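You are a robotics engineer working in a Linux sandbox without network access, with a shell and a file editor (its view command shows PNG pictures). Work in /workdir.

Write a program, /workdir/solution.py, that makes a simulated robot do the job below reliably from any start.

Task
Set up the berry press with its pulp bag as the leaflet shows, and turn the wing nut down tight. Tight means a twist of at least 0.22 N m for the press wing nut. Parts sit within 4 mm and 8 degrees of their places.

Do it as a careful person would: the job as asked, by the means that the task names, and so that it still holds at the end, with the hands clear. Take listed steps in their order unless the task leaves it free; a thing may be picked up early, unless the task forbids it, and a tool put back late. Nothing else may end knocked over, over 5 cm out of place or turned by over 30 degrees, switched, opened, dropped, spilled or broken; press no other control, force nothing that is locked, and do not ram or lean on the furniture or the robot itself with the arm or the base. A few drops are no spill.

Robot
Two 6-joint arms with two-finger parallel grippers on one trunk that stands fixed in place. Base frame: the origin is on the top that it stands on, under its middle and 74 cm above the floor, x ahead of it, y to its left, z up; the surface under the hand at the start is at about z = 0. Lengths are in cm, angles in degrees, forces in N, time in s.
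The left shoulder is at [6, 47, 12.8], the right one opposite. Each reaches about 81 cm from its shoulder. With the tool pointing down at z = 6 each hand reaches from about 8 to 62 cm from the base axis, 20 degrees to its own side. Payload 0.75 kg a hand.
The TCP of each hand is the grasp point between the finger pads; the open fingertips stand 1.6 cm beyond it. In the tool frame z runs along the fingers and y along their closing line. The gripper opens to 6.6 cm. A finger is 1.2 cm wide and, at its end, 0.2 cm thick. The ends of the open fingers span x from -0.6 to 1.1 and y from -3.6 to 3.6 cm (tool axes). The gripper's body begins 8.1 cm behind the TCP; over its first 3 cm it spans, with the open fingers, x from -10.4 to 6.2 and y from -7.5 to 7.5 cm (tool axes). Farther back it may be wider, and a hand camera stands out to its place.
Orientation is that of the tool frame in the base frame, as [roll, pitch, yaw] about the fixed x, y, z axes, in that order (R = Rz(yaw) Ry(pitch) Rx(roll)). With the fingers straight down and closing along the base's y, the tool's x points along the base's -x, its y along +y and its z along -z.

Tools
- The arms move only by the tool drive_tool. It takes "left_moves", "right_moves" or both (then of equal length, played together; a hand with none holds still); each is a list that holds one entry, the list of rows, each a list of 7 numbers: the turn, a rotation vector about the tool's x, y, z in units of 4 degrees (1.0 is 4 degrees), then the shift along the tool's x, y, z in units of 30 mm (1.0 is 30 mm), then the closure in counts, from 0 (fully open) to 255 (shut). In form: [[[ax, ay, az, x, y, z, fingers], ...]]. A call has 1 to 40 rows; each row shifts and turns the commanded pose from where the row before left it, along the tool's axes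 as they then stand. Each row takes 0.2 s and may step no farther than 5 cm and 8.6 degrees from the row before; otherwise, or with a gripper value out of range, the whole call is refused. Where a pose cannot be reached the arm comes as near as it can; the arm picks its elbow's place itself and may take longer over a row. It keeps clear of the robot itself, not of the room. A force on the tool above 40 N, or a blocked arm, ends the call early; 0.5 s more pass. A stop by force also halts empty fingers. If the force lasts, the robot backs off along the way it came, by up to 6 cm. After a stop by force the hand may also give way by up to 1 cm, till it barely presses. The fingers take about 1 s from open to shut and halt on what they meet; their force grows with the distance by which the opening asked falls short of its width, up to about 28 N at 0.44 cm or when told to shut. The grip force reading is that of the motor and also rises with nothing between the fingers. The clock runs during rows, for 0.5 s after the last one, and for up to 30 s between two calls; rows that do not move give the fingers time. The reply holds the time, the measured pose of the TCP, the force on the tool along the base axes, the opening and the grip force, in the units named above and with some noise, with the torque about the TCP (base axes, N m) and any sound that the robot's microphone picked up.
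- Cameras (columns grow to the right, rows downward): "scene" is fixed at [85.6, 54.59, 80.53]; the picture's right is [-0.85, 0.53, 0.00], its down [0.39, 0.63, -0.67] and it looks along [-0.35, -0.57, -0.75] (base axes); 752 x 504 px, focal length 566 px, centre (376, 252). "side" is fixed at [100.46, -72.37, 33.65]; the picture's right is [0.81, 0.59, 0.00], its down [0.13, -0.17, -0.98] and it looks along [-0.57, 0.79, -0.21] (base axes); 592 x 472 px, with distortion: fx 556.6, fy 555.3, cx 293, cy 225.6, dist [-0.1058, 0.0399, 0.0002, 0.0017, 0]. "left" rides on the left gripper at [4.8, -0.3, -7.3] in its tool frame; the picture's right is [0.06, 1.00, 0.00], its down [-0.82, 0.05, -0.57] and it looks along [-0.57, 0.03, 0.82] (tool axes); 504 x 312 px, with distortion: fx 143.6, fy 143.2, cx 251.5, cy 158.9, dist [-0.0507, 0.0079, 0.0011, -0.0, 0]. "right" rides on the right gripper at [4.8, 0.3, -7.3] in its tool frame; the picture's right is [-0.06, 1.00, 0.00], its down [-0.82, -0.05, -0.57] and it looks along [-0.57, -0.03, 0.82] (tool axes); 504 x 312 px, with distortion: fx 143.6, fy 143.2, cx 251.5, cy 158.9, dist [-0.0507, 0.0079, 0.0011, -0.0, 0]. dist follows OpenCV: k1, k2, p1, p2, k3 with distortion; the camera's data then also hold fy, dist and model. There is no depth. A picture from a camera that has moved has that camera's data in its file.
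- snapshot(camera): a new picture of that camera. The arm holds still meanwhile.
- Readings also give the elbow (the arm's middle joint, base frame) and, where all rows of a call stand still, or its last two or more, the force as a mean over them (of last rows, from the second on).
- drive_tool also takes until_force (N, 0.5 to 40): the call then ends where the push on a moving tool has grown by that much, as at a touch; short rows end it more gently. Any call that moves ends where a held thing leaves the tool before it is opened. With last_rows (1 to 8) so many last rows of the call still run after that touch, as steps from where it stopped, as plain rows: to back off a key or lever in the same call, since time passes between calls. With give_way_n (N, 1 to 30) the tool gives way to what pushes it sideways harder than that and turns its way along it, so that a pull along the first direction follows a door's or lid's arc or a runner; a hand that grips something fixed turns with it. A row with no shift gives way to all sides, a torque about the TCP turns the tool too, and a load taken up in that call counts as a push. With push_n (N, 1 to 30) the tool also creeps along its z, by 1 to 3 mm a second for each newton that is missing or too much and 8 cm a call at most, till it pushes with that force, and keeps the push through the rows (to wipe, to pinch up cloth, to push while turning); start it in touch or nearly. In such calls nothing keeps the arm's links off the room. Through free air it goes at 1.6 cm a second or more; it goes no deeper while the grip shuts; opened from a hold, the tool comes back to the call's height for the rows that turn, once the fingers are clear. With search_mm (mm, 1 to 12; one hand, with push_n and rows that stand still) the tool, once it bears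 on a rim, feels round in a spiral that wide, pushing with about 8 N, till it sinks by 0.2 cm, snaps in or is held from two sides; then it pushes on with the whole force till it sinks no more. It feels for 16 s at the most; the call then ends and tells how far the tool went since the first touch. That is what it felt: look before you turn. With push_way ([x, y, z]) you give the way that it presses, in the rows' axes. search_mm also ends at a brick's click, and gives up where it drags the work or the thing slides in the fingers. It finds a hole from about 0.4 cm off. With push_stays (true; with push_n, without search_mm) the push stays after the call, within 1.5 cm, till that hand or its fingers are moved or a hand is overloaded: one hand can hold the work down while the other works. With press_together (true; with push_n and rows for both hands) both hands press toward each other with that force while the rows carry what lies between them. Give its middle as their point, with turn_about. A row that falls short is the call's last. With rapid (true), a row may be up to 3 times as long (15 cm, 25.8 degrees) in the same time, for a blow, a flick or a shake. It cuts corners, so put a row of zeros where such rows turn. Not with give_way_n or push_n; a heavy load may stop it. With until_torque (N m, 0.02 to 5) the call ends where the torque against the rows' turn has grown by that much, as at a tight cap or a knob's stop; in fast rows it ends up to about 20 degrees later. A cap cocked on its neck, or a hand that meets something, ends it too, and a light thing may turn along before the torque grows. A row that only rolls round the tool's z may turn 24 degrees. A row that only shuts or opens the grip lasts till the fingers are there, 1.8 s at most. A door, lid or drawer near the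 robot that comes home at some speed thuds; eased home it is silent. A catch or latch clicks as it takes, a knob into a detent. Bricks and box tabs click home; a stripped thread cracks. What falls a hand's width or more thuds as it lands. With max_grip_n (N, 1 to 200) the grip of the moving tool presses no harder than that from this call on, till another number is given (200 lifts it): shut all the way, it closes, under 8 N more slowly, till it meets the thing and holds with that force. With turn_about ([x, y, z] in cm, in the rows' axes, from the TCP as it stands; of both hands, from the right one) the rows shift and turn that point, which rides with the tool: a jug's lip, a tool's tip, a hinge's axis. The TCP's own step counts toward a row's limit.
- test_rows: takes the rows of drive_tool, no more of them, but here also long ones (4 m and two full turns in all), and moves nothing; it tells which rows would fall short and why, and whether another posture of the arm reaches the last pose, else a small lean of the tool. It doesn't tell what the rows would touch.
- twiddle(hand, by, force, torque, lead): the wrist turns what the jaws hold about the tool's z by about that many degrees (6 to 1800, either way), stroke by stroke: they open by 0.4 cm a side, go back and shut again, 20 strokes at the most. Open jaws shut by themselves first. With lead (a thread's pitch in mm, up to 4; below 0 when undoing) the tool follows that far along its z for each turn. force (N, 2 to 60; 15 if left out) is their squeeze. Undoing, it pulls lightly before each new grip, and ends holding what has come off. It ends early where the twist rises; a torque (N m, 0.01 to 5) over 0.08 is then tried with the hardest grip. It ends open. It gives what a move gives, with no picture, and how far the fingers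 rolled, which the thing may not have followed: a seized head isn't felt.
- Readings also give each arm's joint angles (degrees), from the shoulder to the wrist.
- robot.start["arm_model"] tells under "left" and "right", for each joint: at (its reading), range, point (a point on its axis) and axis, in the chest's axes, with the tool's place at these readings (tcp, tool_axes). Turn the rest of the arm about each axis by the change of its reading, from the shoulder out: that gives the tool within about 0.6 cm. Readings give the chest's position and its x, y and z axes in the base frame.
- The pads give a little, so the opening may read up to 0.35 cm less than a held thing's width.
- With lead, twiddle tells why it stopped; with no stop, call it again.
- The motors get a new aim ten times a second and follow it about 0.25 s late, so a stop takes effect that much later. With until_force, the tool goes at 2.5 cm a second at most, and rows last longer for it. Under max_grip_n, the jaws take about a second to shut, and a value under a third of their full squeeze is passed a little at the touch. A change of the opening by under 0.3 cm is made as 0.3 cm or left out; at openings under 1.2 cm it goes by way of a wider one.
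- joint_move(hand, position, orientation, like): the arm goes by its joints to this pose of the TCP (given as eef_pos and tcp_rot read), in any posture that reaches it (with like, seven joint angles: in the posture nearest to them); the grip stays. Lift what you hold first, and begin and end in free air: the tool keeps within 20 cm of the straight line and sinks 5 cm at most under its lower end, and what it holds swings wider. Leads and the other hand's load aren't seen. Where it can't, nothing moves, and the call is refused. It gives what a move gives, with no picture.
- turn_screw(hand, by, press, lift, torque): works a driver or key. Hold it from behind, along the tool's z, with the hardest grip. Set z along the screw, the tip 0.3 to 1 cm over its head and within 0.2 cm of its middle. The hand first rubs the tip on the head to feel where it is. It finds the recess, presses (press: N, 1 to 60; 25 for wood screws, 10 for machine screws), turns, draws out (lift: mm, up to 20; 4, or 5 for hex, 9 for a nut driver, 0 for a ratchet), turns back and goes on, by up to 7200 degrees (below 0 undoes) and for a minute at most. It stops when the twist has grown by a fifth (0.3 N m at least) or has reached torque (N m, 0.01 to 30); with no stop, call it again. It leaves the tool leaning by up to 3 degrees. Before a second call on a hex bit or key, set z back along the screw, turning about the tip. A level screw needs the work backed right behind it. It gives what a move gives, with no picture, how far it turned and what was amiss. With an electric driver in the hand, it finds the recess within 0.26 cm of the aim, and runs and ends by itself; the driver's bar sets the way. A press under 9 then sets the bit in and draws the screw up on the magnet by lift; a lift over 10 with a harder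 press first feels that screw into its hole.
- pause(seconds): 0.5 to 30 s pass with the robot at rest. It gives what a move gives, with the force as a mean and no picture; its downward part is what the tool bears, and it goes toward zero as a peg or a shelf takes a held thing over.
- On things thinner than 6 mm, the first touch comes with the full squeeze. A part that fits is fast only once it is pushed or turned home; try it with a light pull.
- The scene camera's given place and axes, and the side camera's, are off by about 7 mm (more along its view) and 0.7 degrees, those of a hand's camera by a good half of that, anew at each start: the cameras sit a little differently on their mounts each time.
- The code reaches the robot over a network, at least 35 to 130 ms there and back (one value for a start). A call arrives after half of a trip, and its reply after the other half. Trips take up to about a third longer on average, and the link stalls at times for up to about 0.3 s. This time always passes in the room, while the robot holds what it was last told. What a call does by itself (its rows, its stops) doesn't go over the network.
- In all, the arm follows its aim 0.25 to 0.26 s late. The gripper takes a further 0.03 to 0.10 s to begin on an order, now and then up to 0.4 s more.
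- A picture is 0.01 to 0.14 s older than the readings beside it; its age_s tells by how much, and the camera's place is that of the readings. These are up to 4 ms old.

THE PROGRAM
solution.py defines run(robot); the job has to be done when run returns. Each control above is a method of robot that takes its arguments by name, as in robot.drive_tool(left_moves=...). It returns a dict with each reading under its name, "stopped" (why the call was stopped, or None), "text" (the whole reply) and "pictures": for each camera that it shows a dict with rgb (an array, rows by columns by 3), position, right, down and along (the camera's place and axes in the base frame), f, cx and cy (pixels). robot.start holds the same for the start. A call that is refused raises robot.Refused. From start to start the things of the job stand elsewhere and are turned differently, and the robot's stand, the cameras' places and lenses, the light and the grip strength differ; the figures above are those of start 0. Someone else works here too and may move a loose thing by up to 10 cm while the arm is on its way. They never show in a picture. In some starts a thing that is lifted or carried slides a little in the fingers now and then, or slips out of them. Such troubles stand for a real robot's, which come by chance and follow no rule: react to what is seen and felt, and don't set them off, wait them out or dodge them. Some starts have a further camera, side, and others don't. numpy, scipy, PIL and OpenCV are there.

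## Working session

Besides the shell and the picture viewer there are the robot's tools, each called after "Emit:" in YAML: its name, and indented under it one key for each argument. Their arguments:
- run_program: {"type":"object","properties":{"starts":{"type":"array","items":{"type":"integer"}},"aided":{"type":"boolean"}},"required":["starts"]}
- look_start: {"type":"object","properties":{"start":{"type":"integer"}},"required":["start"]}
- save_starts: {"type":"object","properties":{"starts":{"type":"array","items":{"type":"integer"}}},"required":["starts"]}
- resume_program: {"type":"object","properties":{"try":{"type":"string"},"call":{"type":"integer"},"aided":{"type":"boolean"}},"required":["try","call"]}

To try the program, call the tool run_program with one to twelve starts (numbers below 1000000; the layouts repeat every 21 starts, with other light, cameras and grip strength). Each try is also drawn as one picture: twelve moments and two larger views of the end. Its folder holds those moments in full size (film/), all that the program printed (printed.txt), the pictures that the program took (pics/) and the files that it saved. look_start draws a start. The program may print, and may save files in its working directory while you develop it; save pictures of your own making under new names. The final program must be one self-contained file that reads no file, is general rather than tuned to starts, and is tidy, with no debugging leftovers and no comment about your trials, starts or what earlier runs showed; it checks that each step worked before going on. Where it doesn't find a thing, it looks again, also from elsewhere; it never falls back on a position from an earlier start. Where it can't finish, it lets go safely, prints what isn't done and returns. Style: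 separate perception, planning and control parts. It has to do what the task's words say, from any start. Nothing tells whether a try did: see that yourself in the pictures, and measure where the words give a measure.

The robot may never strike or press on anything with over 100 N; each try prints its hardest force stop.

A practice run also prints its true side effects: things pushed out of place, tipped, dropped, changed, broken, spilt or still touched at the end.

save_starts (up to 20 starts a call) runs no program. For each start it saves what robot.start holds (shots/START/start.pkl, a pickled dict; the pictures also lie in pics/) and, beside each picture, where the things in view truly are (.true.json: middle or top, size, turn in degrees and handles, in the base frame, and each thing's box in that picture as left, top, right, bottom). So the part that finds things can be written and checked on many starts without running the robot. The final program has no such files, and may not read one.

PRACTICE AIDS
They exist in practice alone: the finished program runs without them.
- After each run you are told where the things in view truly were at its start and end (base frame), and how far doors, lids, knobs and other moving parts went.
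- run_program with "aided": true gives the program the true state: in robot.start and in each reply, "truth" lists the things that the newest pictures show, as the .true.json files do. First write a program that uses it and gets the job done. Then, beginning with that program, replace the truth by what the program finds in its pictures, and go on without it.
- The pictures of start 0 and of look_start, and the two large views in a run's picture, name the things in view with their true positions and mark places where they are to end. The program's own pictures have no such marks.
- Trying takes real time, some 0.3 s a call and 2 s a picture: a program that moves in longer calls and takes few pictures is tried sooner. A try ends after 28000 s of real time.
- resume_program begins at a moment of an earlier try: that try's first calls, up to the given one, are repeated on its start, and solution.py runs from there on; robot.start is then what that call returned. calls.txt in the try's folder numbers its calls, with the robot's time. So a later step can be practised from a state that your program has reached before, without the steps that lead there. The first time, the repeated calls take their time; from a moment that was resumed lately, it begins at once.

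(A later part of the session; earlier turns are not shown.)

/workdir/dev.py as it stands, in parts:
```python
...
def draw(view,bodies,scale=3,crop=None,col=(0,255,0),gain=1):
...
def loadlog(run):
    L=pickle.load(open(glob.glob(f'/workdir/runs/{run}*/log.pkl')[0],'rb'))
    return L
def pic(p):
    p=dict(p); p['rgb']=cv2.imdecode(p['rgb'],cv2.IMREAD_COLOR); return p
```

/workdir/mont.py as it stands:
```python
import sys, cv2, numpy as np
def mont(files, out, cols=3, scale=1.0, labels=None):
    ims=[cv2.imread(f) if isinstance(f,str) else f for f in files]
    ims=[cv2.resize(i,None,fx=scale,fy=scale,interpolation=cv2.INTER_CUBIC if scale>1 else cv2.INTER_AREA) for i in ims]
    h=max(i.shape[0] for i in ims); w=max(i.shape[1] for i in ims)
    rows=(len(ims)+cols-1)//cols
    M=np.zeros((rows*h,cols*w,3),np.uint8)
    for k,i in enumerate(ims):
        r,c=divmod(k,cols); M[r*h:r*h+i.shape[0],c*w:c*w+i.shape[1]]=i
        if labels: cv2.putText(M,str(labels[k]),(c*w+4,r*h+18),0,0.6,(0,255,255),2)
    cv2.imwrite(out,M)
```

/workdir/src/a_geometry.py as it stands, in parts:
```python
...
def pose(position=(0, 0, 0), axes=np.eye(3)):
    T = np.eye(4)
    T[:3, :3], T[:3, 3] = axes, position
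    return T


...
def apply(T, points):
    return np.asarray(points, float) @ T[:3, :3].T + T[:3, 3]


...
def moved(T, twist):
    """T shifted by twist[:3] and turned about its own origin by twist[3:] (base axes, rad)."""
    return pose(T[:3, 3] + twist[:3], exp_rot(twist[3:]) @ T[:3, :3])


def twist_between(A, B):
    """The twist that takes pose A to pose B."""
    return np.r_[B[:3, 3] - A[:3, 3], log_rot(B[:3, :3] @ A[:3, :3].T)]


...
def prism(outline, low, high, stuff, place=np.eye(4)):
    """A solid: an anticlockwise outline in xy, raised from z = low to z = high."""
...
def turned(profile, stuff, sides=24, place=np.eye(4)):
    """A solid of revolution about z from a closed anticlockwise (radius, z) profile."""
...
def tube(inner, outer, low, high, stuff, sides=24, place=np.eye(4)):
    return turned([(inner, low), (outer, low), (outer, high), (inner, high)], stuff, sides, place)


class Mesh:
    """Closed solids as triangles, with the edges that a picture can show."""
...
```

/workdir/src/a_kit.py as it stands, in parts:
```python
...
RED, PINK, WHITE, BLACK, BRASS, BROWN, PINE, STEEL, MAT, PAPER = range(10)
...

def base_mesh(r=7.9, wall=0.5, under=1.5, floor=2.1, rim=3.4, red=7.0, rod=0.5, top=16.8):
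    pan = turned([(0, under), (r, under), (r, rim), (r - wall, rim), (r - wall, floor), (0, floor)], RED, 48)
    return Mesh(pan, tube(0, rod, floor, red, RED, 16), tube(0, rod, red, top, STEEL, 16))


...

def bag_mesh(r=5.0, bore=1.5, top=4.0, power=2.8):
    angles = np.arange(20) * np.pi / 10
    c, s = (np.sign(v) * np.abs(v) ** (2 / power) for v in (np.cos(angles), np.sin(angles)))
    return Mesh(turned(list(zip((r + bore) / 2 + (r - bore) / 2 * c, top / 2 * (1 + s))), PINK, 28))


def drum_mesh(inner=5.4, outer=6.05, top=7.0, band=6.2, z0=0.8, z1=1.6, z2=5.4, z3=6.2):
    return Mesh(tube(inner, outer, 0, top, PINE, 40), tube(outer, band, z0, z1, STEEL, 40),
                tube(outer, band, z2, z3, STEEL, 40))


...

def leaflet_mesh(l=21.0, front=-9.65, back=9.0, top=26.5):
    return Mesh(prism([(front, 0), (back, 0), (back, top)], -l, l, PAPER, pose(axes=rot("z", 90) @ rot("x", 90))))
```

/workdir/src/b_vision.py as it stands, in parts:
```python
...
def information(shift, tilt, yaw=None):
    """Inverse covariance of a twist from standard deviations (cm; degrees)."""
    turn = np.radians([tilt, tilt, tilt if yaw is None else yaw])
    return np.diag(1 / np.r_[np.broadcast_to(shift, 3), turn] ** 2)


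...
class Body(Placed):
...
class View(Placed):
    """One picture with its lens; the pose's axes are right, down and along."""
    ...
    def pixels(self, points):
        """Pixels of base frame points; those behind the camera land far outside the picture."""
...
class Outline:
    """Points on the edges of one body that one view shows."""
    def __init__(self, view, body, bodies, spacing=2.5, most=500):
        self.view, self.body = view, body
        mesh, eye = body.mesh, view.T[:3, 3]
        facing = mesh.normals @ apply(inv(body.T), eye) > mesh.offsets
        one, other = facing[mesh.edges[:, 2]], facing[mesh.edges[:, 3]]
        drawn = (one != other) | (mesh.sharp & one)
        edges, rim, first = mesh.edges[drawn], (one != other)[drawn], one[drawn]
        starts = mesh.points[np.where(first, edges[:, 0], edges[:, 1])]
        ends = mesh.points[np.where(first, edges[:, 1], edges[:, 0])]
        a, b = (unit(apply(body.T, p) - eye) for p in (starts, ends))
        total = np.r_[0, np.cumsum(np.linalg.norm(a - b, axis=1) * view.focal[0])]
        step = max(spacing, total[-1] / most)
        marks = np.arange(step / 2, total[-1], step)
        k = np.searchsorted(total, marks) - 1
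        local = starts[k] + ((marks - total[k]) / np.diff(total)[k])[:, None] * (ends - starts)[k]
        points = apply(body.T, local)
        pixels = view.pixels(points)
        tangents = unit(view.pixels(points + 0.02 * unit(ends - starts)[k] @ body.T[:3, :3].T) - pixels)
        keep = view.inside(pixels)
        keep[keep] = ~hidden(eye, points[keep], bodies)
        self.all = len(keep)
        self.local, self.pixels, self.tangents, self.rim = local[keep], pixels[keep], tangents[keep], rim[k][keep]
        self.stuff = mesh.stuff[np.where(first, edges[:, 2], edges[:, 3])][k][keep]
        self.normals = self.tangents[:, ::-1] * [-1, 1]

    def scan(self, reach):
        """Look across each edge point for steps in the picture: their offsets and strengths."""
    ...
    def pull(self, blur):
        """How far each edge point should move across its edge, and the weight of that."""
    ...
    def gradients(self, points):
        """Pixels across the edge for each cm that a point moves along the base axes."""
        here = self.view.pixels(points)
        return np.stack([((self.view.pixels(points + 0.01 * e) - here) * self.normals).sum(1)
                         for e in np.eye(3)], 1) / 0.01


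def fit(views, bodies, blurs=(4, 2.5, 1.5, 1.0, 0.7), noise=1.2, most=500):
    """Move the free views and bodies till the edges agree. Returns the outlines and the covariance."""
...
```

Emit:
run_program:
  starts: [0,21,42]
  aided: true

```text
start 0: the program ran to its end; ended at 304 s after 221 calls; force stops 0; side effects: none; picture: runs/006_start0/film.png
truly, at the start (base frame, cm): berry press base middle [40.2, -1.3, 9.3], turned 87.0 degrees; drain grate middle [53.1, -13.5, 2.2], turned 87.0 degrees; berry pulp bag middle [51.0, -31.5, 2.9], turned 25.0 degrees; slatted press drum middle [35.6, -22.1, 4.4], turned 87.0 degrees; half-round press plate middle [33.9, 16.0, 2.5], turned 87.0 degrees; press block middle [39.5, 25.0, 1.9], turned 89.0 degrees; half-round press plate middle [52.3, 15.6, 2.5], turned 103.0 degrees; press block middle [29.7, 29.8, 1.9], turned -81.0 degrees; press yoke middle [57.2, -2.7, 2.2], turned 30.0 degrees; thrust ring middle [41.1, 31.1, 1.4], turned -81.0 degrees; press wing nut middle [50.6, 34.9, 1.7], turned -98.0 degrees; leaflet middle [18.3, -0.2, 14.2], turned 87.0 degrees; project board middle [34.7, -1.0, 0.5], turned 87.0 degrees
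truly, at the end (base frame, cm): berry press base middle [40.2, -1.3, 9.3], turned 87.0 degrees; drain grate middle [53.1, -13.5, 2.2], turned 87.0 degrees; berry pulp bag middle [51.0, -31.5, 2.9], turned 25.0 degrees; slatted press drum middle [36.0, -16.4, 4.4], turned 86.0 degrees; half-round press plate middle [33.9, 16.0, 2.5], turned 87.0 degrees; press block middle [39.5, 25.0, 1.9], turned 89.0 degrees; half-round press plate middle [52.3, 15.6, 2.5], turned 103.0 degrees; press block middle [29.7, 29.8, 1.9], turned -81.0 degrees; press yoke middle [57.2, -2.7, 2.2], turned 30.0 degrees; thrust ring middle [41.1, 31.1, 1.4], turned -81.0 degrees; press wing nut middle [50.6, 34.9, 1.7], turned -98.0 degrees
err [ 0.01 -0.44 -2.04] dq [ 0.1  1.9  0.5  0.4 -0.7 -0.6] F [10.7, -9.6, 1.5] None
left t 272.1 cmd [50.78 14.05 21.03] err [-0.07 -0.35 -1.48] dq [ 0.1  1.5  0.1  0.6 -0.2 -0.6] F [6.1, -6.4, 2.9] None
left t 273.0 cmd [50.78 14.05 23.  ] err [-0.17 -0.21 -2.56] dq [ 0.1  1.9  1.2  0.3 -0.6 -0. ] F [-1.9, 0.2, -5.4] None
left t 277.2 cmd [36.64 -4.17 25.58] err [ 0.32  0.31 -1.21] dq [-0.4  0.4  1.2 -0.2 -0.  -0. ] F [-13.4, 14.8, -7.4] None
left t 280.6 cmd [38.7 24.2 23. ] err [ 0.03 -0.23 -0.93] dq [-0.2  1.5 -0.2  1.4  0.9 -2. ] F [7.3, -1.9, 2.6] None
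left t 281.6 cmd [38.7  24.2  22.49] err [ 0.09 -0.07 -0.71] dq [-0.2  1.2 -0.2  0.5  0.6 -0.6] F [5.2, -3.9, 3.6] None
left t 282.5 cmd [38.7 24.2 23. ] err [-0.01  0.04 -1.37] dq [-0.2  1.4  0.6  0.6  0.1 -1.1] F [2.9, 0.2, -3.8] None
left t 285.9 cmd [44.3  -0.1  23.31] err [-0.01  0.14 -1.23] dq [-0.2  0.5  1.4  0.2 -0.3 -0.7] F [-15.2, 15.1, -7.8] None
left t 286.8 cmd [44.3  -0.1  23.31] err [ 0.    0.13 -1.23] dq [-0.2  0.6  1.2  0.2 -0.2 -0.7] F [-15.0, 14.7, -6.7] None
left t 289.2 cmd [42. 24. 24.] err [ 0.23 -0.45 -1.19] dq [ 0.2  2.  -0.5  0.3  0.2 -0.8] F [11.4, -8.0, 2.9] None
left t 290.6 cmd [42. 24. 24.] err [ 0.14 -0.42 -1.25] rerr [ 0.7  1.6 -0.9] F [11.8, -7.8, 4.2] M [-0.1, -0.07, -0.11] w 6.6 q [32.8, 15.6, 0.0, 69.4, 0.2, 96.8, 1.9] None []
left t 292.3 cmd [42. 24. 24.] err [ 0.04 -0.3  -1.24] rerr [ 0.6  1.5 -0.9] F [11.7, -7.1, 4.5] M [0.06, 0.13, -0.11] w 4.9 q [32.8, 15.2, 0.0, 69.9, 0.2, 96.5, 1.9] None []
left t 293.9 cmd [42. 24. 24.] err [-0.   -0.27 -1.24] rerr [ 0.8  1.7 -0.9] F [4.4, -3.7, 0.4] M [-0.09, -0.11, -0.09] w 3.3 q [32.8, 15.2, 0.0, 69.9, 0.2, 96.8, 1.9] None []
left t 295.6 cmd [42. 24. 24.] err [ 0.02 -0.29 -1.24] rerr [ 0.7  1.7 -0.9] F [9.8, -5.5, 3.6] M [0.06, 0.17, -0.12] w 1.6 q [32.8, 15.2, 0.0, 69.9, 0.2, 96.7, 1.9] None []
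left t 297.3 cmd [42. 24. 24.] err [ 0.04 -0.3  -1.24] rerr [ 0.7  1.6 -0.9] F [9.6, -6.6, 3.6] M [0.04, 0.13, -0.08] w 0.6 q [32.8, 15.2, 0.0, 69.9, 0.2, 96.6, 1.9] None []
left t 298.9 cmd [42. 24. 24.] err [ 0.04 -0.33 -1.25] rerr [ 0.7  1.6 -0.9] F [9.8, -6.2, 3.4] M [0.05, 0.15, -0.13] w 0.0 q [32.8, 15.2, 0.0, 69.9, 0.2, 96.5, 1.9] None []
left t 301.2 cmd [42. 24. 24.] err [-0.01 -0.3  -1.25] rerr [ 0.7  1.7 -0.9] F [9.4, -6.5, 3.7] M [0.04, 0.15, -0.12] w 6.6 q [32.8, 15.2, 0.0, 69.9, 0.2, 96.7, 1.9] None []
left t 303.7 cmd [35. 45. 28.] err [ 0.44 -0.15 -0.75] dq [ 0.2  1.5  0.1  0.1 -0.4 -0.8] F [7.7, -0.1, 4.5] None

start 21: the program ran to its end; ended at 276 s after 211 calls; force stops 0; side effects: none; picture: runs/006_start21/film.png
truly, at the start (base frame, cm): berry press base middle [40.2, -1.3, 9.3], turned 87.0 degrees; drain grate middle [53.1, -13.5, 2.2], turned 87.0 degrees; berry pulp bag middle [51.0, -31.5, 2.9], turned 25.0 degrees; slatted press drum middle [35.6, -22.1, 4.4], turned 87.0 degrees; half-round press plate middle [33.9, 16.0, 2.5], turned 87.0 degrees; press block middle [39.5, 25.0, 1.9], turned 89.0 degrees; half-round press plate middle [52.3, 15.6, 2.5], turned 103.0 degrees; press block middle [29.7, 29.8, 1.9], turned -81.0 degrees; press yoke middle [57.2, -2.7, 2.2], turned 30.0 degrees; thrust ring middle [41.1, 31.1, 1.4], turned -81.0 degrees; press wing nut middle [50.6, 34.9, 1.7], turned -98.0 degrees; leaflet middle [18.3, -0.2, 14.2], turned 87.0 degrees; project board middle [34.7, -1.0, 0.5], turned 87.0 degrees
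truly, at the end (base frame, cm): berry press base middle [40.2, -1.3, 9.3], turned 87.0 degrees; drain grate middle [53.1, -13.5, 2.2], turned 87.0 degrees; berry pulp bag middle [51.0, -31.5, 2.9], turned 25.0 degrees; slatted press drum middle [35.6, -22.1, 4.4], turned 87.0 degrees; half-round press plate middle [33.9, 16.0, 2.5], turned 87.0 degrees; press block middle [39.5, 25.0, 1.9], turned 89.0 degrees; half-round press plate middle [52.3, 15.6, 2.5], turned 103.0 degrees; press block middle [29.7, 29.8, 1.9], turned -81.0 degrees; press yoke middle [57.2, -2.7, 2.2], turned 30.0 degrees; thrust ring middle [41.1, 31.1, 1.4], turned -81.0 degrees; press wing nut middle [50.6, 34.9, 1.7], turned -98.0 degrees
33] dq [ 0.4  1.8  0.9  0.1 -0.2  0.2] F [-5.0, 3.8, -4.8] None
left t 244.9 cmd [38.59  0.51 25.67] err [-0.24 -0.12 -1.38] dq [ 0.2  0.3  2.1  0.3 -0.8  0.4] F [-6.0, 14.6, -6.1] None
left t 248.7 cmd [56.84 16.56 23.51] err [-0.03  0.14 -1.12] dq [ 0.1  0.8  0.3 -0.6  0.5  0.5] F [-17.9, 6.3, -6.5] None
left t 251.2 cmd [43.71  0.12 24.01] err [ 0.33 -0.31 -2.89] dq [ 0.1  3.1 -0.6 -0.3  0.4 -0.3] F [9.6, -8.6, 0.8] None
left t 253.6 cmd [45.04 23.7  23.  ] err [ 0.01 -0.44 -1.48] dq [ 0.3  1.8  0.2  0.3 -0.2 -0.7] F [9.0, -6.3, 3.8] None
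left t 254.8 cmd [45.04 23.7  19.47] err [-0.12 -0.08 -1.27] dq [ 0.1  1.3  0.5  0.1 -0.1 -0.6] F [8.8, -6.7, 1.9] None
left t 255.8 cmd [45.04 23.7  23.  ] err [-0.32  0.07 -2.24] dq [ 0.1  1.2  2.3  0.1 -1.1 -0.5] F [0.4, -0.7, -5.7] None
left t 258.4 cmd [39.96 -0.26 24.91] err [-0.47  0.24 -1.31] dq [ 0.3  0.3  1.1 -0.4  0.6  0.2] F [-6.6, 8.5, -2.0] None
left t 259.2 cmd [39.96 -0.26 24.91] err [-0.47  0.24 -1.31] dq [ 0.3  0.3  1.1 -0.4  0.6  0.2] F [-7.0, 9.9, -3.0] None
left t 261.6 cmd [42. 24. 24.] err [ 0.02 -0.32 -1.04] dq [ 0.4  1.   0.6 -0.1 -0.6 -0.3] F [-10.0, 6.5, -4.9] None
left t 263.0 cmd [42. 24. 24.] err [-0.03 -0.26 -1.03] rerr [ 0.8  0.9 -0.6] F [-9.7, 5.7, -5.7] M [-0.07, -0.1, -0.07] w 6.61 q [33.0, 14.7, 0.0, 70.3, -0.1, 96.2, 2.3] None []
left t 264.6 cmd [42. 24. 24.] err [-0.   -0.25 -1.06] rerr [ 0.9  1.1 -0.5] F [-10.2, 7.6, -6.7] M [-0.15, -0.08, -0.17] w 4.9 q [33.0, 14.9, 0.0, 70.1, -0.2, 96.5, 2.4] None []
left t 266.2 cmd [42. 24. 24.] err [-0.   -0.25 -1.06] rerr [ 0.9  1.1 -0.3] F [-5.2, 4.0, -3.2] M [0.06, 0.09, -0.12] w 3.31 q [33.0, 14.9, 0.0, 70.1, -0.2, 96.5, 2.6] None []
left t 267.9 cmd [42. 24. 24.] err [-0.   -0.25 -1.06] rerr [ 0.9  1.1 -0.3] F [-5.5, 2.7, -2.5] M [0.08, 0.13, -0.03] w 1.6 q [33.0, 14.9, 0.0, 70.1, -0.2, 96.5, 2.6] None []
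left t 269.5 cmd [42. 24. 24.] err [-0.   -0.25 -1.06] rerr [ 0.9  1.1 -0.3] F [-5.6, 3.3, -2.6] M [0.06, 0.09, 0.01] w 0.61 q [33.0, 14.9, 0.0, 70.1, -0.2, 96.5, 2.6] None []
left t 271.2 cmd [42. 24. 24.] err [-0.   -0.25 -1.06] rerr [ 0.9  1.1 -0.3] F [-6.3, 3.7, -3.0] M [0.04, 0.11, -0.01] w 0.0 q [33.0, 14.9, 0.0, 70.1, -0.2, 96.5, 2.6] None []
left t 273.5 cmd [42. 24. 24.] err [-0.   -0.25 -1.06] rerr [ 0.9  1.1 -0.3] F [-5.2, 4.0, -2.3] M [0.07, 0.15, -0.01] w 6.57 q [33.0, 14.9, 0.0, 70.1, -0.2, 96.5, 2.6] None []
left t 275.9 cmd [35. 45. 28.] err [ 0.1  -0.19 -0.68] dq [ 0.4  0.6  0.8  0.  -0.6 -0.3] F [8.4, -0.9, 4.1] None

start 42: the program ran to its end; ended at 308 s after 219 calls; force stops 0; side effects: none; picture: runs/006_start42/film.png
truly, at the start (base frame, cm): berry press base middle [40.2, -1.3, 9.3], turned 87.0 degrees; drain grate middle [53.1, -13.5, 2.2], turned 87.0 degrees; berry pulp bag middle [51.0, -31.5, 2.9], turned 25.0 degrees; slatted press drum middle [35.6, -22.1, 4.4], turned 87.0 degrees; half-round press plate middle [33.9, 16.0, 2.5], turned 87.0 degrees; press block middle [39.5, 25.0, 1.9], turned 89.0 degrees; half-round press plate middle [52.3, 15.6, 2.5], turned 103.0 degrees; press block middle [29.7, 29.8, 1.9], turned -81.0 degrees; press yoke middle [57.2, -2.7, 2.2], turned 30.0 degrees; thrust ring middle [41.1, 31.1, 1.4], turned -81.0 degrees; press wing nut middle [50.6, 34.9, 1.7], turned -98.0 degrees; leaflet middle [18.3, -0.2, 14.2], turned 87.0 degrees; project board middle [34.7, -1.0, 0.5], turned 87.0 degrees
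truly, at the end (base frame, cm): berry press base middle [40.2, -1.3, 9.3], turned 87.0 degrees; drain grate middle [53.1, -13.5, 2.2], turned 87.0 degrees; berry pulp bag middle [51.0, -31.5, 2.9], turned 25.0 degrees; slatted press drum middle [35.6, -22.1, 4.4], turned 87.0 degrees; half-round press plate middle [33.9, 16.0, 2.5], turned 87.0 degrees; press block middle [39.5, 25.0, 1.9], turned 89.0 degrees; half-round press plate middle [52.3, 15.6, 2.5], turned 103.0 degrees; press block middle [29.7, 29.8, 1.9], turned -81.0 degrees; press yoke middle [57.2, -2.7, 2.2], turned 30.0 degrees; thrust ring middle [41.1, 31.1, 1.4], turned -81.0 degrees; press wing nut middle [50.6, 34.9, 1.7], turned -98.0 degrees
0.03 -0.42 -1.47] dq [ 0.3  1.7  0.1  0.2  0.  -0.3] F [11.7, -9.4, 3.0] None
left t 272.4 cmd [44.96 19.77 15.79] err [-0.2  -0.22 -1.02] dq [ 0.3  1.4 -0.1  0.1  0.4 -0.3] F [6.9, -5.5, 2.5] None
left t 273.8 cmd [44.96 19.77 23.  ] err [-0.14 -0.21 -1.85] dq [ 0.3  1.7  0.9 -0.2 -0.1  0.6] F [-2.0, 1.3, -5.2] None
left t 277.2 cmd [42.39 -1.33 24.55] err [ 0.12  0.24 -1.3 ] dq [-0.1  0.8  0.6 -0.3  0.4  0.2] F [-13.2, 12.4, -5.1] None
left t 281.6 cmd [50.64 15.75 23.  ] err [ 0.26 -0.14 -1.8 ] dq [-0.4  2.1 -0.5  1.   0.2 -1.1] F [10.7, -11.0, 2.8] None
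left t 282.9 cmd [50.64 15.75 19.67] err [ 0.13  0.07 -1.32] dq [-0.4  1.5 -0.2  0.8  0.2 -0.9] F [7.4, -7.2, 2.4] None
left t 284.1 cmd [50.64 15.75 23.  ] err [ 0.13  0.09 -2.41] dq [-0.4  2.   0.7  0.5 -0.2 -0.3] F [1.0, -1.0, -4.8] None
left t 287.7 cmd [41.96 -0.72 24.29] err [-0.3  -0.12 -1.23] dq [ 0.4  1.1 -0.1 -0.5  0.8  0.6] F [-4.1, 3.9, -0.3] None
left t 288.7 cmd [41.96 -0.72 24.29] err [-0.29 -0.12 -1.22] dq [ 0.4  1.1 -0.1 -0.5  0.7  0.6] F [-5.1, 4.3, -1.0] None
left t 291.4 cmd [42. 24. 24.] err [ 0.17 -0.65 -1.29] dq [ 0.6  2.2 -0.7  0.   0.2 -0.4] F [11.3, -7.4, 4.0] None
left t 292.8 cmd [42. 24. 24.] err [ 0.14 -0.6  -1.3 ] rerr [ 1.   1.5 -0.8] F [11.7, -7.6, 3.9] M [-0.13, -0.08, -0.12] w 6.6 q [33.2, 15.9, 0.0, 69.1, 0.0, 96.9, 2.3] None []
left t 294.6 cmd [42. 24. 24.] err [ 0.1  -0.57 -1.31] rerr [ 1.1  1.7 -0.8] F [9.9, -6.6, 2.9] M [-0.07, -0.13, -0.09] w 4.9 q [33.2, 15.9, 0.0, 69.1, 0.0, 97.0, 2.3] None []
left t 296.4 cmd [42. 24. 24.] err [ 0.1  -0.57 -1.31] rerr [ 1.   1.5 -0.8] F [12.1, -8.5, 4.9] M [0.12, 0.1, -0.08] w 3.3 q [33.2, 15.7, 0.0, 69.3, 0.0, 96.8, 2.3] None []
left t 298.1 cmd [42. 24. 24.] err [ 0.02 -0.54 -1.31] rerr [ 1.1  1.8 -0.8] F [4.1, -2.6, -0.5] M [-0.05, -0.15, -0.1] w 1.6 q [33.2, 15.7, 0.0, 69.3, 0.0, 97.1, 2.3] None []
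left t 299.9 cmd [42. 24. 24.] err [ 0.05 -0.56 -1.31] rerr [ 1.1  1.7 -0.8] F [8.6, -6.0, 2.8] M [0.09, 0.1, -0.09] w 0.61 q [33.2, 15.7, 0.0, 69.3, 0.0, 97.0, 2.3] None []
left t 301.8 cmd [42. 24. 24.] err [ 0.04 -0.56 -1.31] rerr [ 1.   1.5 -0.8] F [12.9, -9.1, 4.7] M [0.09, 0.1, -0.06] w 0.0 q [33.2, 15.6, 0.0, 69.4, 0.0, 96.8, 2.3] None []
left t 305.4 cmd [42. 24. 24.] err [ 0.05 -0.56 -1.31] rerr [ 1.   1.5 -0.8] F [0.1, 0.7, 0.4] M [0.13, 0.13, -0.01] w 6.6 q [33.2, 15.6, 0.0, 69.4, 0.0, 96.8, 2.3] None []
left t 308.0 cmd [35. 45. 28.] err [ 0.43 -0.18 -0.54] dq [ 0.4  1.6 -0.4 -0.2  0.2 -0.3] F [8.1, -1.7, 4.6] None
```

```bash
cd /workdir; ls runs runs/*start21
```

```text
runs:
003_start1
004_start0
005_start0
006_start0
006_start21
006_start42

runs/006_start21:
calls.txt
film
film.png
log.pkl
pics
printed.txt
solution.py
```

```bash
cd /workdir; cat > t2.py <<'E'
from dev import *
L=loadlog('006_start21')
ims=[]
for i,e in enumerate(L):
    if e[0]=='note' and e[1]=='fingers' and e[2]['side']=='right' and e[2]['g'] in (0,128,255):
        p=pic(L[i+1][2]['pictures']['right']); ims.append(cv2.convertScaleAbs(p['rgb'][:,:,::-1],alpha=1.6)[100:])
o=[]
for im in ims[:3]:
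    im=cv2.resize(im,None,fx=3,fy=3,interpolation=cv2.INTER_CUBIC); o.append(im)
mont(o,'tmp/a.png',1,1)
E
python3 t2.py
```

```text
(no output)
```

View /workdir/tmp/a.png

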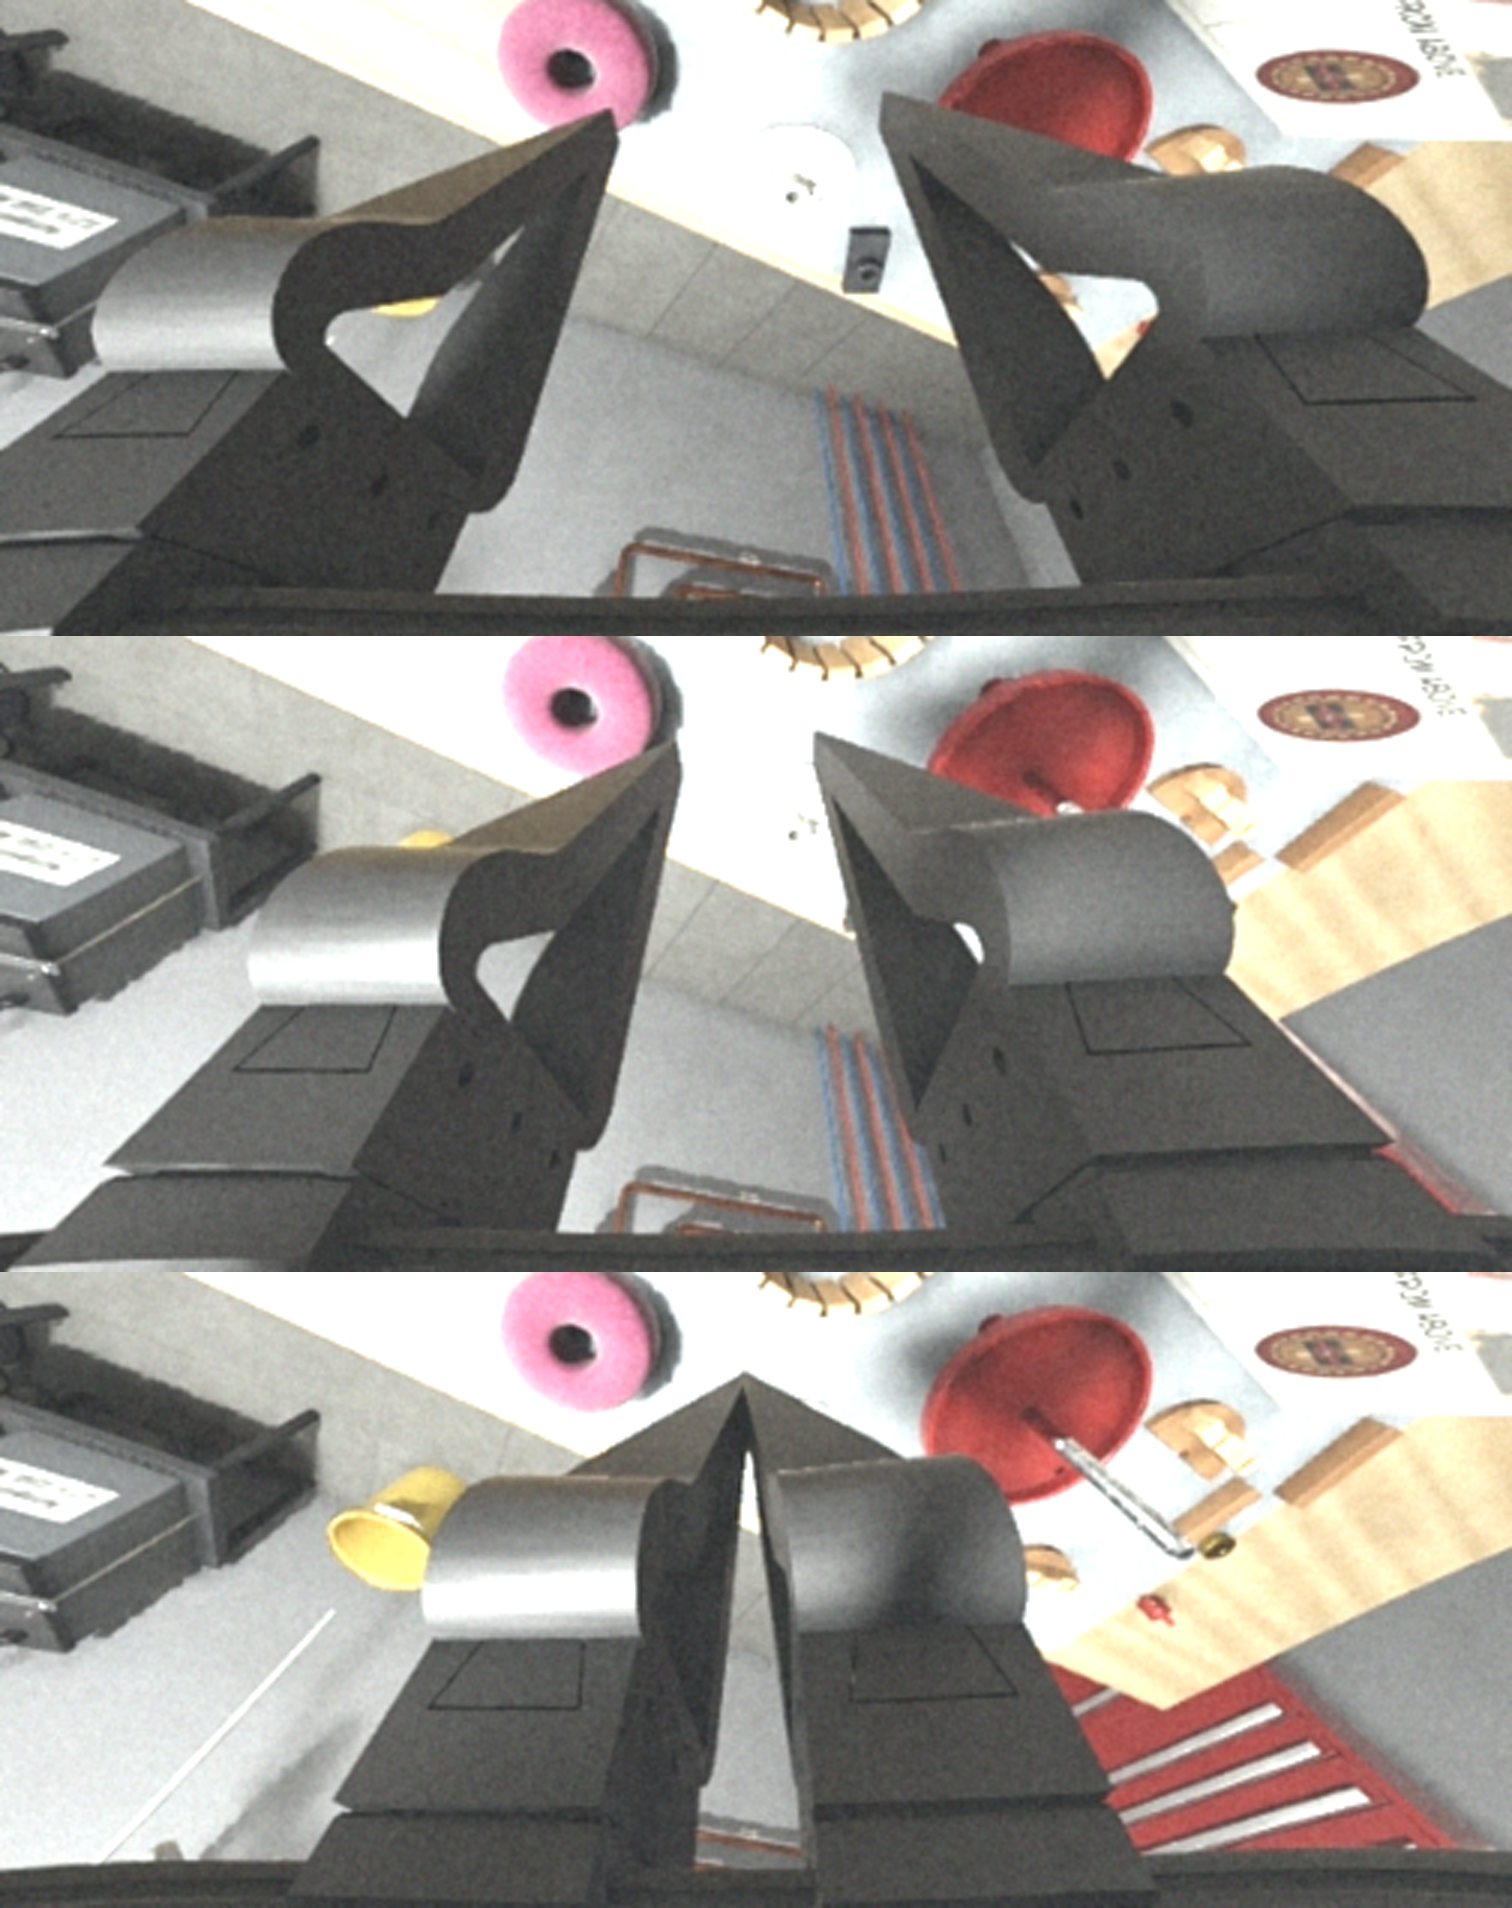

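```bash
cd /workdir; cat > t2.py <<'E'
from dev import *
L=loadlog('006_start21')
for i,e in enumerate(L):
    if e[0]=='note' and e[1]=='fingers' and e[2]['side']=='right':
        v=View(pic(L[i+1][2]['pictures']['right'])); r=L[i-1][2]
T=pose(r['right_eef_pos'],Rotation.from_euler('xyz',r['right_tcp_rot'],degrees=True).as_matrix())
v.T=inv(T)@v.T; print(v.T)
from scipy.optimize import least_squares
W=[3.3,1.65,0]
P={'tipA':[(883,92),(814,96),(745,101)],'tipB':[(880,128),(813,132),None],'heel':[(1030,500),(918,504),(795,513)],'kin':[(1200,340),(1008,349),(795,355)],'kout':[(1415,328),(1228,339),(1022,350)],
'blkin':[(1352,510),(1095,521),(812,531)],'blkout':[None,(1392,507),(1113,521)],'ktopout':[(1320,172),(1150,178),(965,185)],'kside':[(1428,290),(1235,300),(1028,305)],'ktopin':[None,(945,190),(780,198)],'backmeet':[(1150,175),(1025,181),(898,187)],'apex':[(913,160),(838,160),None]}
Q={'tipA':[(611,109),(679,103),(745,101)],'tipB':[(619,143),(682,137),None],'heel':[(492,510),(593,512),(705,513)],'kin':[(290,372),(455,369),(643,365)],'kout':[(100,368),(255,369),(430,365)],'blkin':[(138,535),(352,536),(600,536)],'blkout':[None,(105,530),(335,533)],'ktopout':[(175,222),(325,215),(490,205)],'kside':[(93,330),(248,330),(422,325)],'ktopin':[(350,222),(505,214),(665,210)],'backmeet':[(330,218),(452,211),(568,204)],'apex':[(588,172),(665,165),None]}
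for s,D in ((1,P),(-1,Q)):
  for k,o in D.items():
    f=lambda x:np.concatenate([v.pixels(x+[0,s*w,0])-(np.array([(p[0]+.5)/3-.5,(p[1]+.5)/3+99.5])) for w,p in zip(W,o) if p])
    r=least_squares(f,np.array([0,0,-2.])); print(s,k,r.x,np.abs(r.fun).max().round(1))
E
python3 t2.py
```

```text
[[-0.06 -0.82 -0.57  4.76]
 [ 1.   -0.05 -0.03  0.35]
 [ 0.   -0.57  0.82 -7.3 ]
 [ 0.    0.    0.    1.  ]]
1 tipA [ 0.4  -0.17  2.22] 0.4
1 tipB [-0.47 -0.2   2.04] 0.1
1 heel [-2.48  0.5  -5.16] 1.2
1 kin [ 1.59  0.5  -5.32] 1.6
1 kout [ 1.55  2.34 -5.33] 2.0
1 blkin [ 1.52  0.52 -6.47] 2.6
1 blkout [ 1.61  2.27 -6.5 ] 0.2
1 ktopout [ 2.42  2.08 -4.26] 0.9
1 kside [ 1.87  2.35 -5.17] 1.5
1 ktopin [ 2.11  0.44 -3.88] 0.0
1 backmeet [ 1.42  1.97 -2.88] 0.2
1 apex [-0.49  0.21  0.67] 0.6
-1 tipA [ 0.36 -0.16  2.28] 0.4
-1 tipB [-0.6  -0.21  2.29] 0.4
-1 heel [-2.8  -0.87 -5.06] 0.7
-1 kin [ 1.47 -0.8  -5.28] 0.7
-1 kout [ 1.57 -2.66 -5.31] 1.3
-1 blkin [ 1.43 -0.85 -6.46] 1.9
-1 blkout [ 1.55 -2.57 -6.48] 0.5
-1 ktopout [ 2.52 -2.18 -4.34] 0.5
-1 kside [ 1.86 -2.7  -5.11] 1.2
-1 ktopin [ 2.21 -0.66 -4.09] 0.9
-1 backmeet [ 1.55 -2.17 -3.12] 1.6
-1 apex [-0.06 -0.18  0.16] 0.5
```

```bash
cd /workdir; python3 - <<'E'
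import re
s=open('src/a_kit.py').read()
s=s.replace("def base_mesh(r=7.9, wall=0.5, under=1.5, floor=2.1, rim=3.4,","def base_mesh(r=7.9, wall=0.5, under=1.9, floor=2.3, rim=3.6,")
a=s.index('def bag_mesh'); b=s.index('def drum_mesh')
s=s[:a]+'''def bag_mesh(r=5.0, bore=1.3, top=4.0, r1=4.85, z1=3.1, r2=4.3, z2=3.75, r3=3.3, r4=2.3, z4=3.9, r5=1.6, z5=3.5, z6=2.6):
    half = [(r, 2.5), (r1, z1), (r2, z2), (r3, top), (r4, z4), (r5, z5), (bore, z6)]
    return Mesh(turned(half + [(r, top - z) for r, z in half[::-1]], PINK, 28))


'''+s[b:]
a=s.index('def leaflet_mesh')
s=s[:a]+'''def leaflet_mesh(l=21.0, front=-9.65, crest=5.5, back=9.65, top=26.5):
    return Mesh(prism([(front, 0), (back, 0), (crest, top)], -l, l, PAPER, pose(axes=rot("z", 90) @ rot("x", 90))))


def finger_mesh(side=1, tip=0.5, thin=0.12, hx=-2.55, hy=0.68, hz=-5.7, fx=2.2, fy=0.55, fz=-4.2, oy=2.3,
                kx=1.55, kz=-4.95, kr=1.0, k0=0.62, k1=2.48, bx=1.6):
    """One finger in the tool's axes, its tip's inner face at y = 0."""
    wedge = [(-tip, 0, 1.6), (tip, 0, 1.6), (tip, thin, 1.6), (-tip, thin, 1.6),
             (hx, hy, hz), (fx, fy, fz), (fx, oy, fz), (hx, oy, hz)]
    mirror = np.diag([1, side, 1])
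    solids = [(np.array(wedge, float), box(0, 1, 0, 1, 0, 1, BLACK)[1][:, ::-1], [BLACK] * 12),
              tube(0, kr, k0, k1, BLACK, 16, pose((kx, 0, kz), rot("x", -90))),
              box(-2.0, bx, k0, k1, -8.1, -5.7, BLACK)]
    return Mesh(*[(p @ mirror, f[:, ::side], s) for p, f, s in solids])
'''
open('src/a_kit.py','w').write(s)
s=open('src/b_vision.py').read()
s=s.replace("        self.all = len(keep)\n","        self.all = len(keep)\n        self.dev = (np.where(first, edges[:, 0], edges[:, 1])[k][keep], np.where(first, edges[:, 1], edges[:, 0])[k][keep], ((marks - total[k]) / np.diff(total)[k])[keep])  # DEV\n")
open('src/b_vision.py','w').write(s)
E
cat >> dev.py <<'E'
import inspect
def read_tool(r,side): return pose(r[side+'_eef_pos'],Rotation.from_euler('xyz',r[side+'_tcp_rot'],degrees=True).as_matrix())
def ba(groups,dims,free,blurs=(2,1.5,1,1,.7,.7),its=3,verbose=True,dsig=0.3):
    """groups: [(views,bodies)], each body has .kind (and .kw); dims: kind->dict, free: [(kind,name)]"""
    d0={k:dims[k[0]][k[1]] for k in free}
    for blur in blurs:
      cache={}
      def get(b):
        key=(b.kind,str(getattr(b,'kw',{})))
        if key not in cache:
            fn=globals()[b.kind+'_mesh']; kw={**dims[b.kind],**getattr(b,'kw',{})}; m=fn(**kw)
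            cache[key]=(m,[(i,(fn(**{**kw,n:kw[n]+1e-3}).points-m.points)/1e-3) for i,(k,n) in enumerate(free) if k==b.kind])
        return cache[key]
      G=[]
      for views,bodies in groups:
        for b in bodies: b.mesh,b.dV=get(b)
        O=[Outline(v,b,bodies+getattr(v,'own',[])) for v in views for b in bodies if b.shown]; O=[o for o in O if len(o.local)>3]
        for o in O:
            o.scan(np.ceil(2.5*blur)); o.slopes=o.gradients(apply(o.body.T,o.local)); i0,i1,f=o.dev
            o.dl=[(i,dV[i0]*(1-f[:,None])+dV[i1]*f[:,None]) for i,dV in o.body.dV]
        G.append(O)
      nd=len(free)
      for it in range(its):
        Hd=np.eye(nd)/dsig**2; gd=np.array([d0[k]-dims[k[0]][k[1]] for k in free])/dsig**2; back=[]
        for (views,bodies),O in zip(groups,G):
            th=[t for t in views+bodies if t.trust is not None]; sl={id(t):np.arange(6*i,6*i+6) for i,t in enumerate(th)}; n=6*len(th)
            H=np.zeros((n+nd,n+nd)); g=np.zeros(n+nd)
            for t in th: s=sl[id(t)]; H[np.ix_(s,s)]+=t.trust; g[s]+=t.trust@twist_between(t.T,t.prior)
            for o in O:
                P,gap,w=o.pull(blur); w=w/(1+.5*blur**2); J=[];I=[]
                for t,sg in ((o.body,1),(o.view,-1)):
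                    if id(t) in sl: J.append(sg*np.hstack([o.slopes,np.cross(P-t.T[:3,3],o.slopes)])); I+=list(sl[id(t)])
                for i,dl in o.dl: J.append(((dl@o.body.T[:3,:3].T)*o.slopes).sum(1)[:,None]); I.append(n+i)
                if not J: continue
                J=np.hstack(J); H[np.ix_(I,I)]+=J.T@(w[:,None]*J); g[I]+=J.T@(w*gap)
            Hi=np.linalg.inv(H[:n,:n]); K=Hi@H[:n,n:]; Hd+=H[n:,n:]-H[n:,:n]@K; gd+=g[n:]-K.T@g[:n]; back.append((th,sl,Hi@g[:n],K))
        dd=np.linalg.solve(Hd,gd)*1.3
        for k,v in zip(free,dd): dims[k[0]][k[1]]+=v
        for O in G:
            for o in O:
                for i,dl in o.dl: o.local=o.local+dl*dd[i]
        for th,sl,x,K in back:
            st=1.3*x-K@dd
            for t in th: t.T=moved(t.T,st[sl[id(t)]])
    if verbose:
        sd=np.sqrt(np.diag(np.linalg.inv(Hd)))
        for kind in dims:
            z=[f"{n}={dims[k][n]:.2f}"+('?' if s>.03 else '') for (k,n),s in zip(free,sd) if k==kind]
            if z: print(kind,', '.join(z))
    for views,bodies in groups:
        for b in bodies: b.mesh=globals()[b.kind+'_mesh'](**{**dims[b.kind],**getattr(b,'kw',{})})
def defaults(kind): return {n:p.default for n,p in inspect.signature(globals()[kind+'_mesh']).parameters.items() if n!='side'}
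def mk(kind,T,trust=None,**kw):
    b=Body(globals()[kind+'_mesh'](**kw),T,trust); b.kind=kind; b.kw=kw; return b
def setdims(dims,nd=2):
    import re
    s=open('/workdir/src/a_kit.py').read()
    for k,d in dims.items():
        m=re.search(r'def %s_mesh\((.*?)\):'%k,s,re.S); t=m.group(1)
        for n,v in d.items(): t=re.sub(r'\b%s=-?[\d.]+'%n,'%s=%s'%(n,round(float(v),nd)),t)
        s=s[:m.start(1)]+t+s[m.end(1):]
    open('/workdir/src/a_kit.py','w').write(s)
E
cat > t3.py <<'E'
from dev import *
groups=[]
for s in range(30):
    d=pickle.load(open(f'shots/{s}/start.pkl','rb'))
    for side in ('left','right'):
        v=View(d['pictures'][side],information(.4,.4)); v.T=v.prior=inv(read_tool(d,side))@v.T
        groups.append(([v],[mk('finger',pose((0,sg*3.3,0)),side=sg) for sg in (1,-1)]))
for run in ('006_start0','006_start21','006_start42'):
  L=loadlog(run)
  for i,e in enumerate(L):
    if e[0]=='note' and e[1]=='fingers' and e[2]['g'] in (64,128,192):
        side=e[2]['side']; r=L[i-1][2]
        v=View(pic(L[i+1][2]['pictures'][side]),information(.4,.4)); v.T=v.prior=inv(read_tool(r,side))@v.T
        groups.append(([v],[mk('finger',pose((0,sg*r[side+'_gripper_width']/2,0)),side=sg) for sg in (1,-1)]))
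for V,B in groups: fit(V,B,blurs=(16,12,8,5,3,2))
dims={'finger':defaults('finger')}
ba(groups,dims,[('finger',n) for n in dims['finger']],blurs=(5,3,2,2,1.5,1,1))
E=np.array([twist_between(V[0].prior,V[0].T)*[1,1,1,57.3,57.3,57.3] for V,B in groups])
print(E[:60].mean(0),E[:60].std(0)); print(E[60:]); print(E[:2],E[42:44])
pickle.dump(dims,open('tmp/fd.pkl','wb'))
mont([draw(groups[i][0][0],groups[i][1],2,(0,100,504,212),gain=1.7) for i in (0,1,2,3,61,65)],'tmp/a.png',2)
E
time python3 t3.py
```

```text
finger tip=0.46, thin=0.01, hx=-3.14, hy=0.72, hz=-5.58, fx=1.67, fy=1.65, fz=-3.47, oy=1.62, kx=1.38, kz=-5.08, kr=0.97, k0=0.58, k1=2.53, bx=1.55
[-0.31  0.04 -0.28  0.24 -0.13  0.03] [0.25 0.24 0.23 0.52 0.54 0.56]
[[-0.23 -0.    0.15  0.04  0.1   0.7 ]
 [-0.2   0.15  0.12  0.6  -0.46  1.5 ]
 [-0.    0.24  0.11  1.72 -1.43  0.36]
 [-0.4   0.1  -0.55 -0.09  0.14  0.59]
 [-0.48 -0.2  -0.54 -1.46  0.36 -0.45]
 [-0.56 -0.18 -0.35 -1.27  0.36 -0.52]
 [ 0.05  0.2  -0.57 -0.26 -0.23  0.24]
 [ 0.03  0.31 -0.74  0.42  0.1   1.03]
 [ 0.01  0.24 -0.64  0.03 -0.15  0.68]
 [-0.38  0.03 -0.07  0.12  0.33  0.07]
 [-0.43 -0.18 -0.08 -0.67  0.33 -0.99]
 [-0.45 -0.15 -0.05 -0.77  0.2  -0.95]
 [-0.36  0.18 -0.51  0.31  0.12  0.07]
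 [-0.33  0.35 -0.49  1.33 -0.03  0.73]
 [-0.36  0.24 -0.42  0.66 -0.24  0.36]
 [-0.34  0.16 -0.25 -0.03  1.17 -1.21]
 [-0.39  0.31 -0.26  0.03  1.6  -0.22]
 [-0.25  0.1  -0.09 -0.85 -0.15 -0.99]]
[[-0.42  0.02 -0.54 -0.58  0.28  0.43]
 [-0.18  0.05  0.18  0.28 -0.35  0.77]] [[-0.26  0.08 -0.38  0.51  0.05  0.2 ]
 [-0.03  0.24 -0.39  0.    0.01  0.42]]
real	0m9.977s
user	0m9.617s
sys	0m0.434s
```

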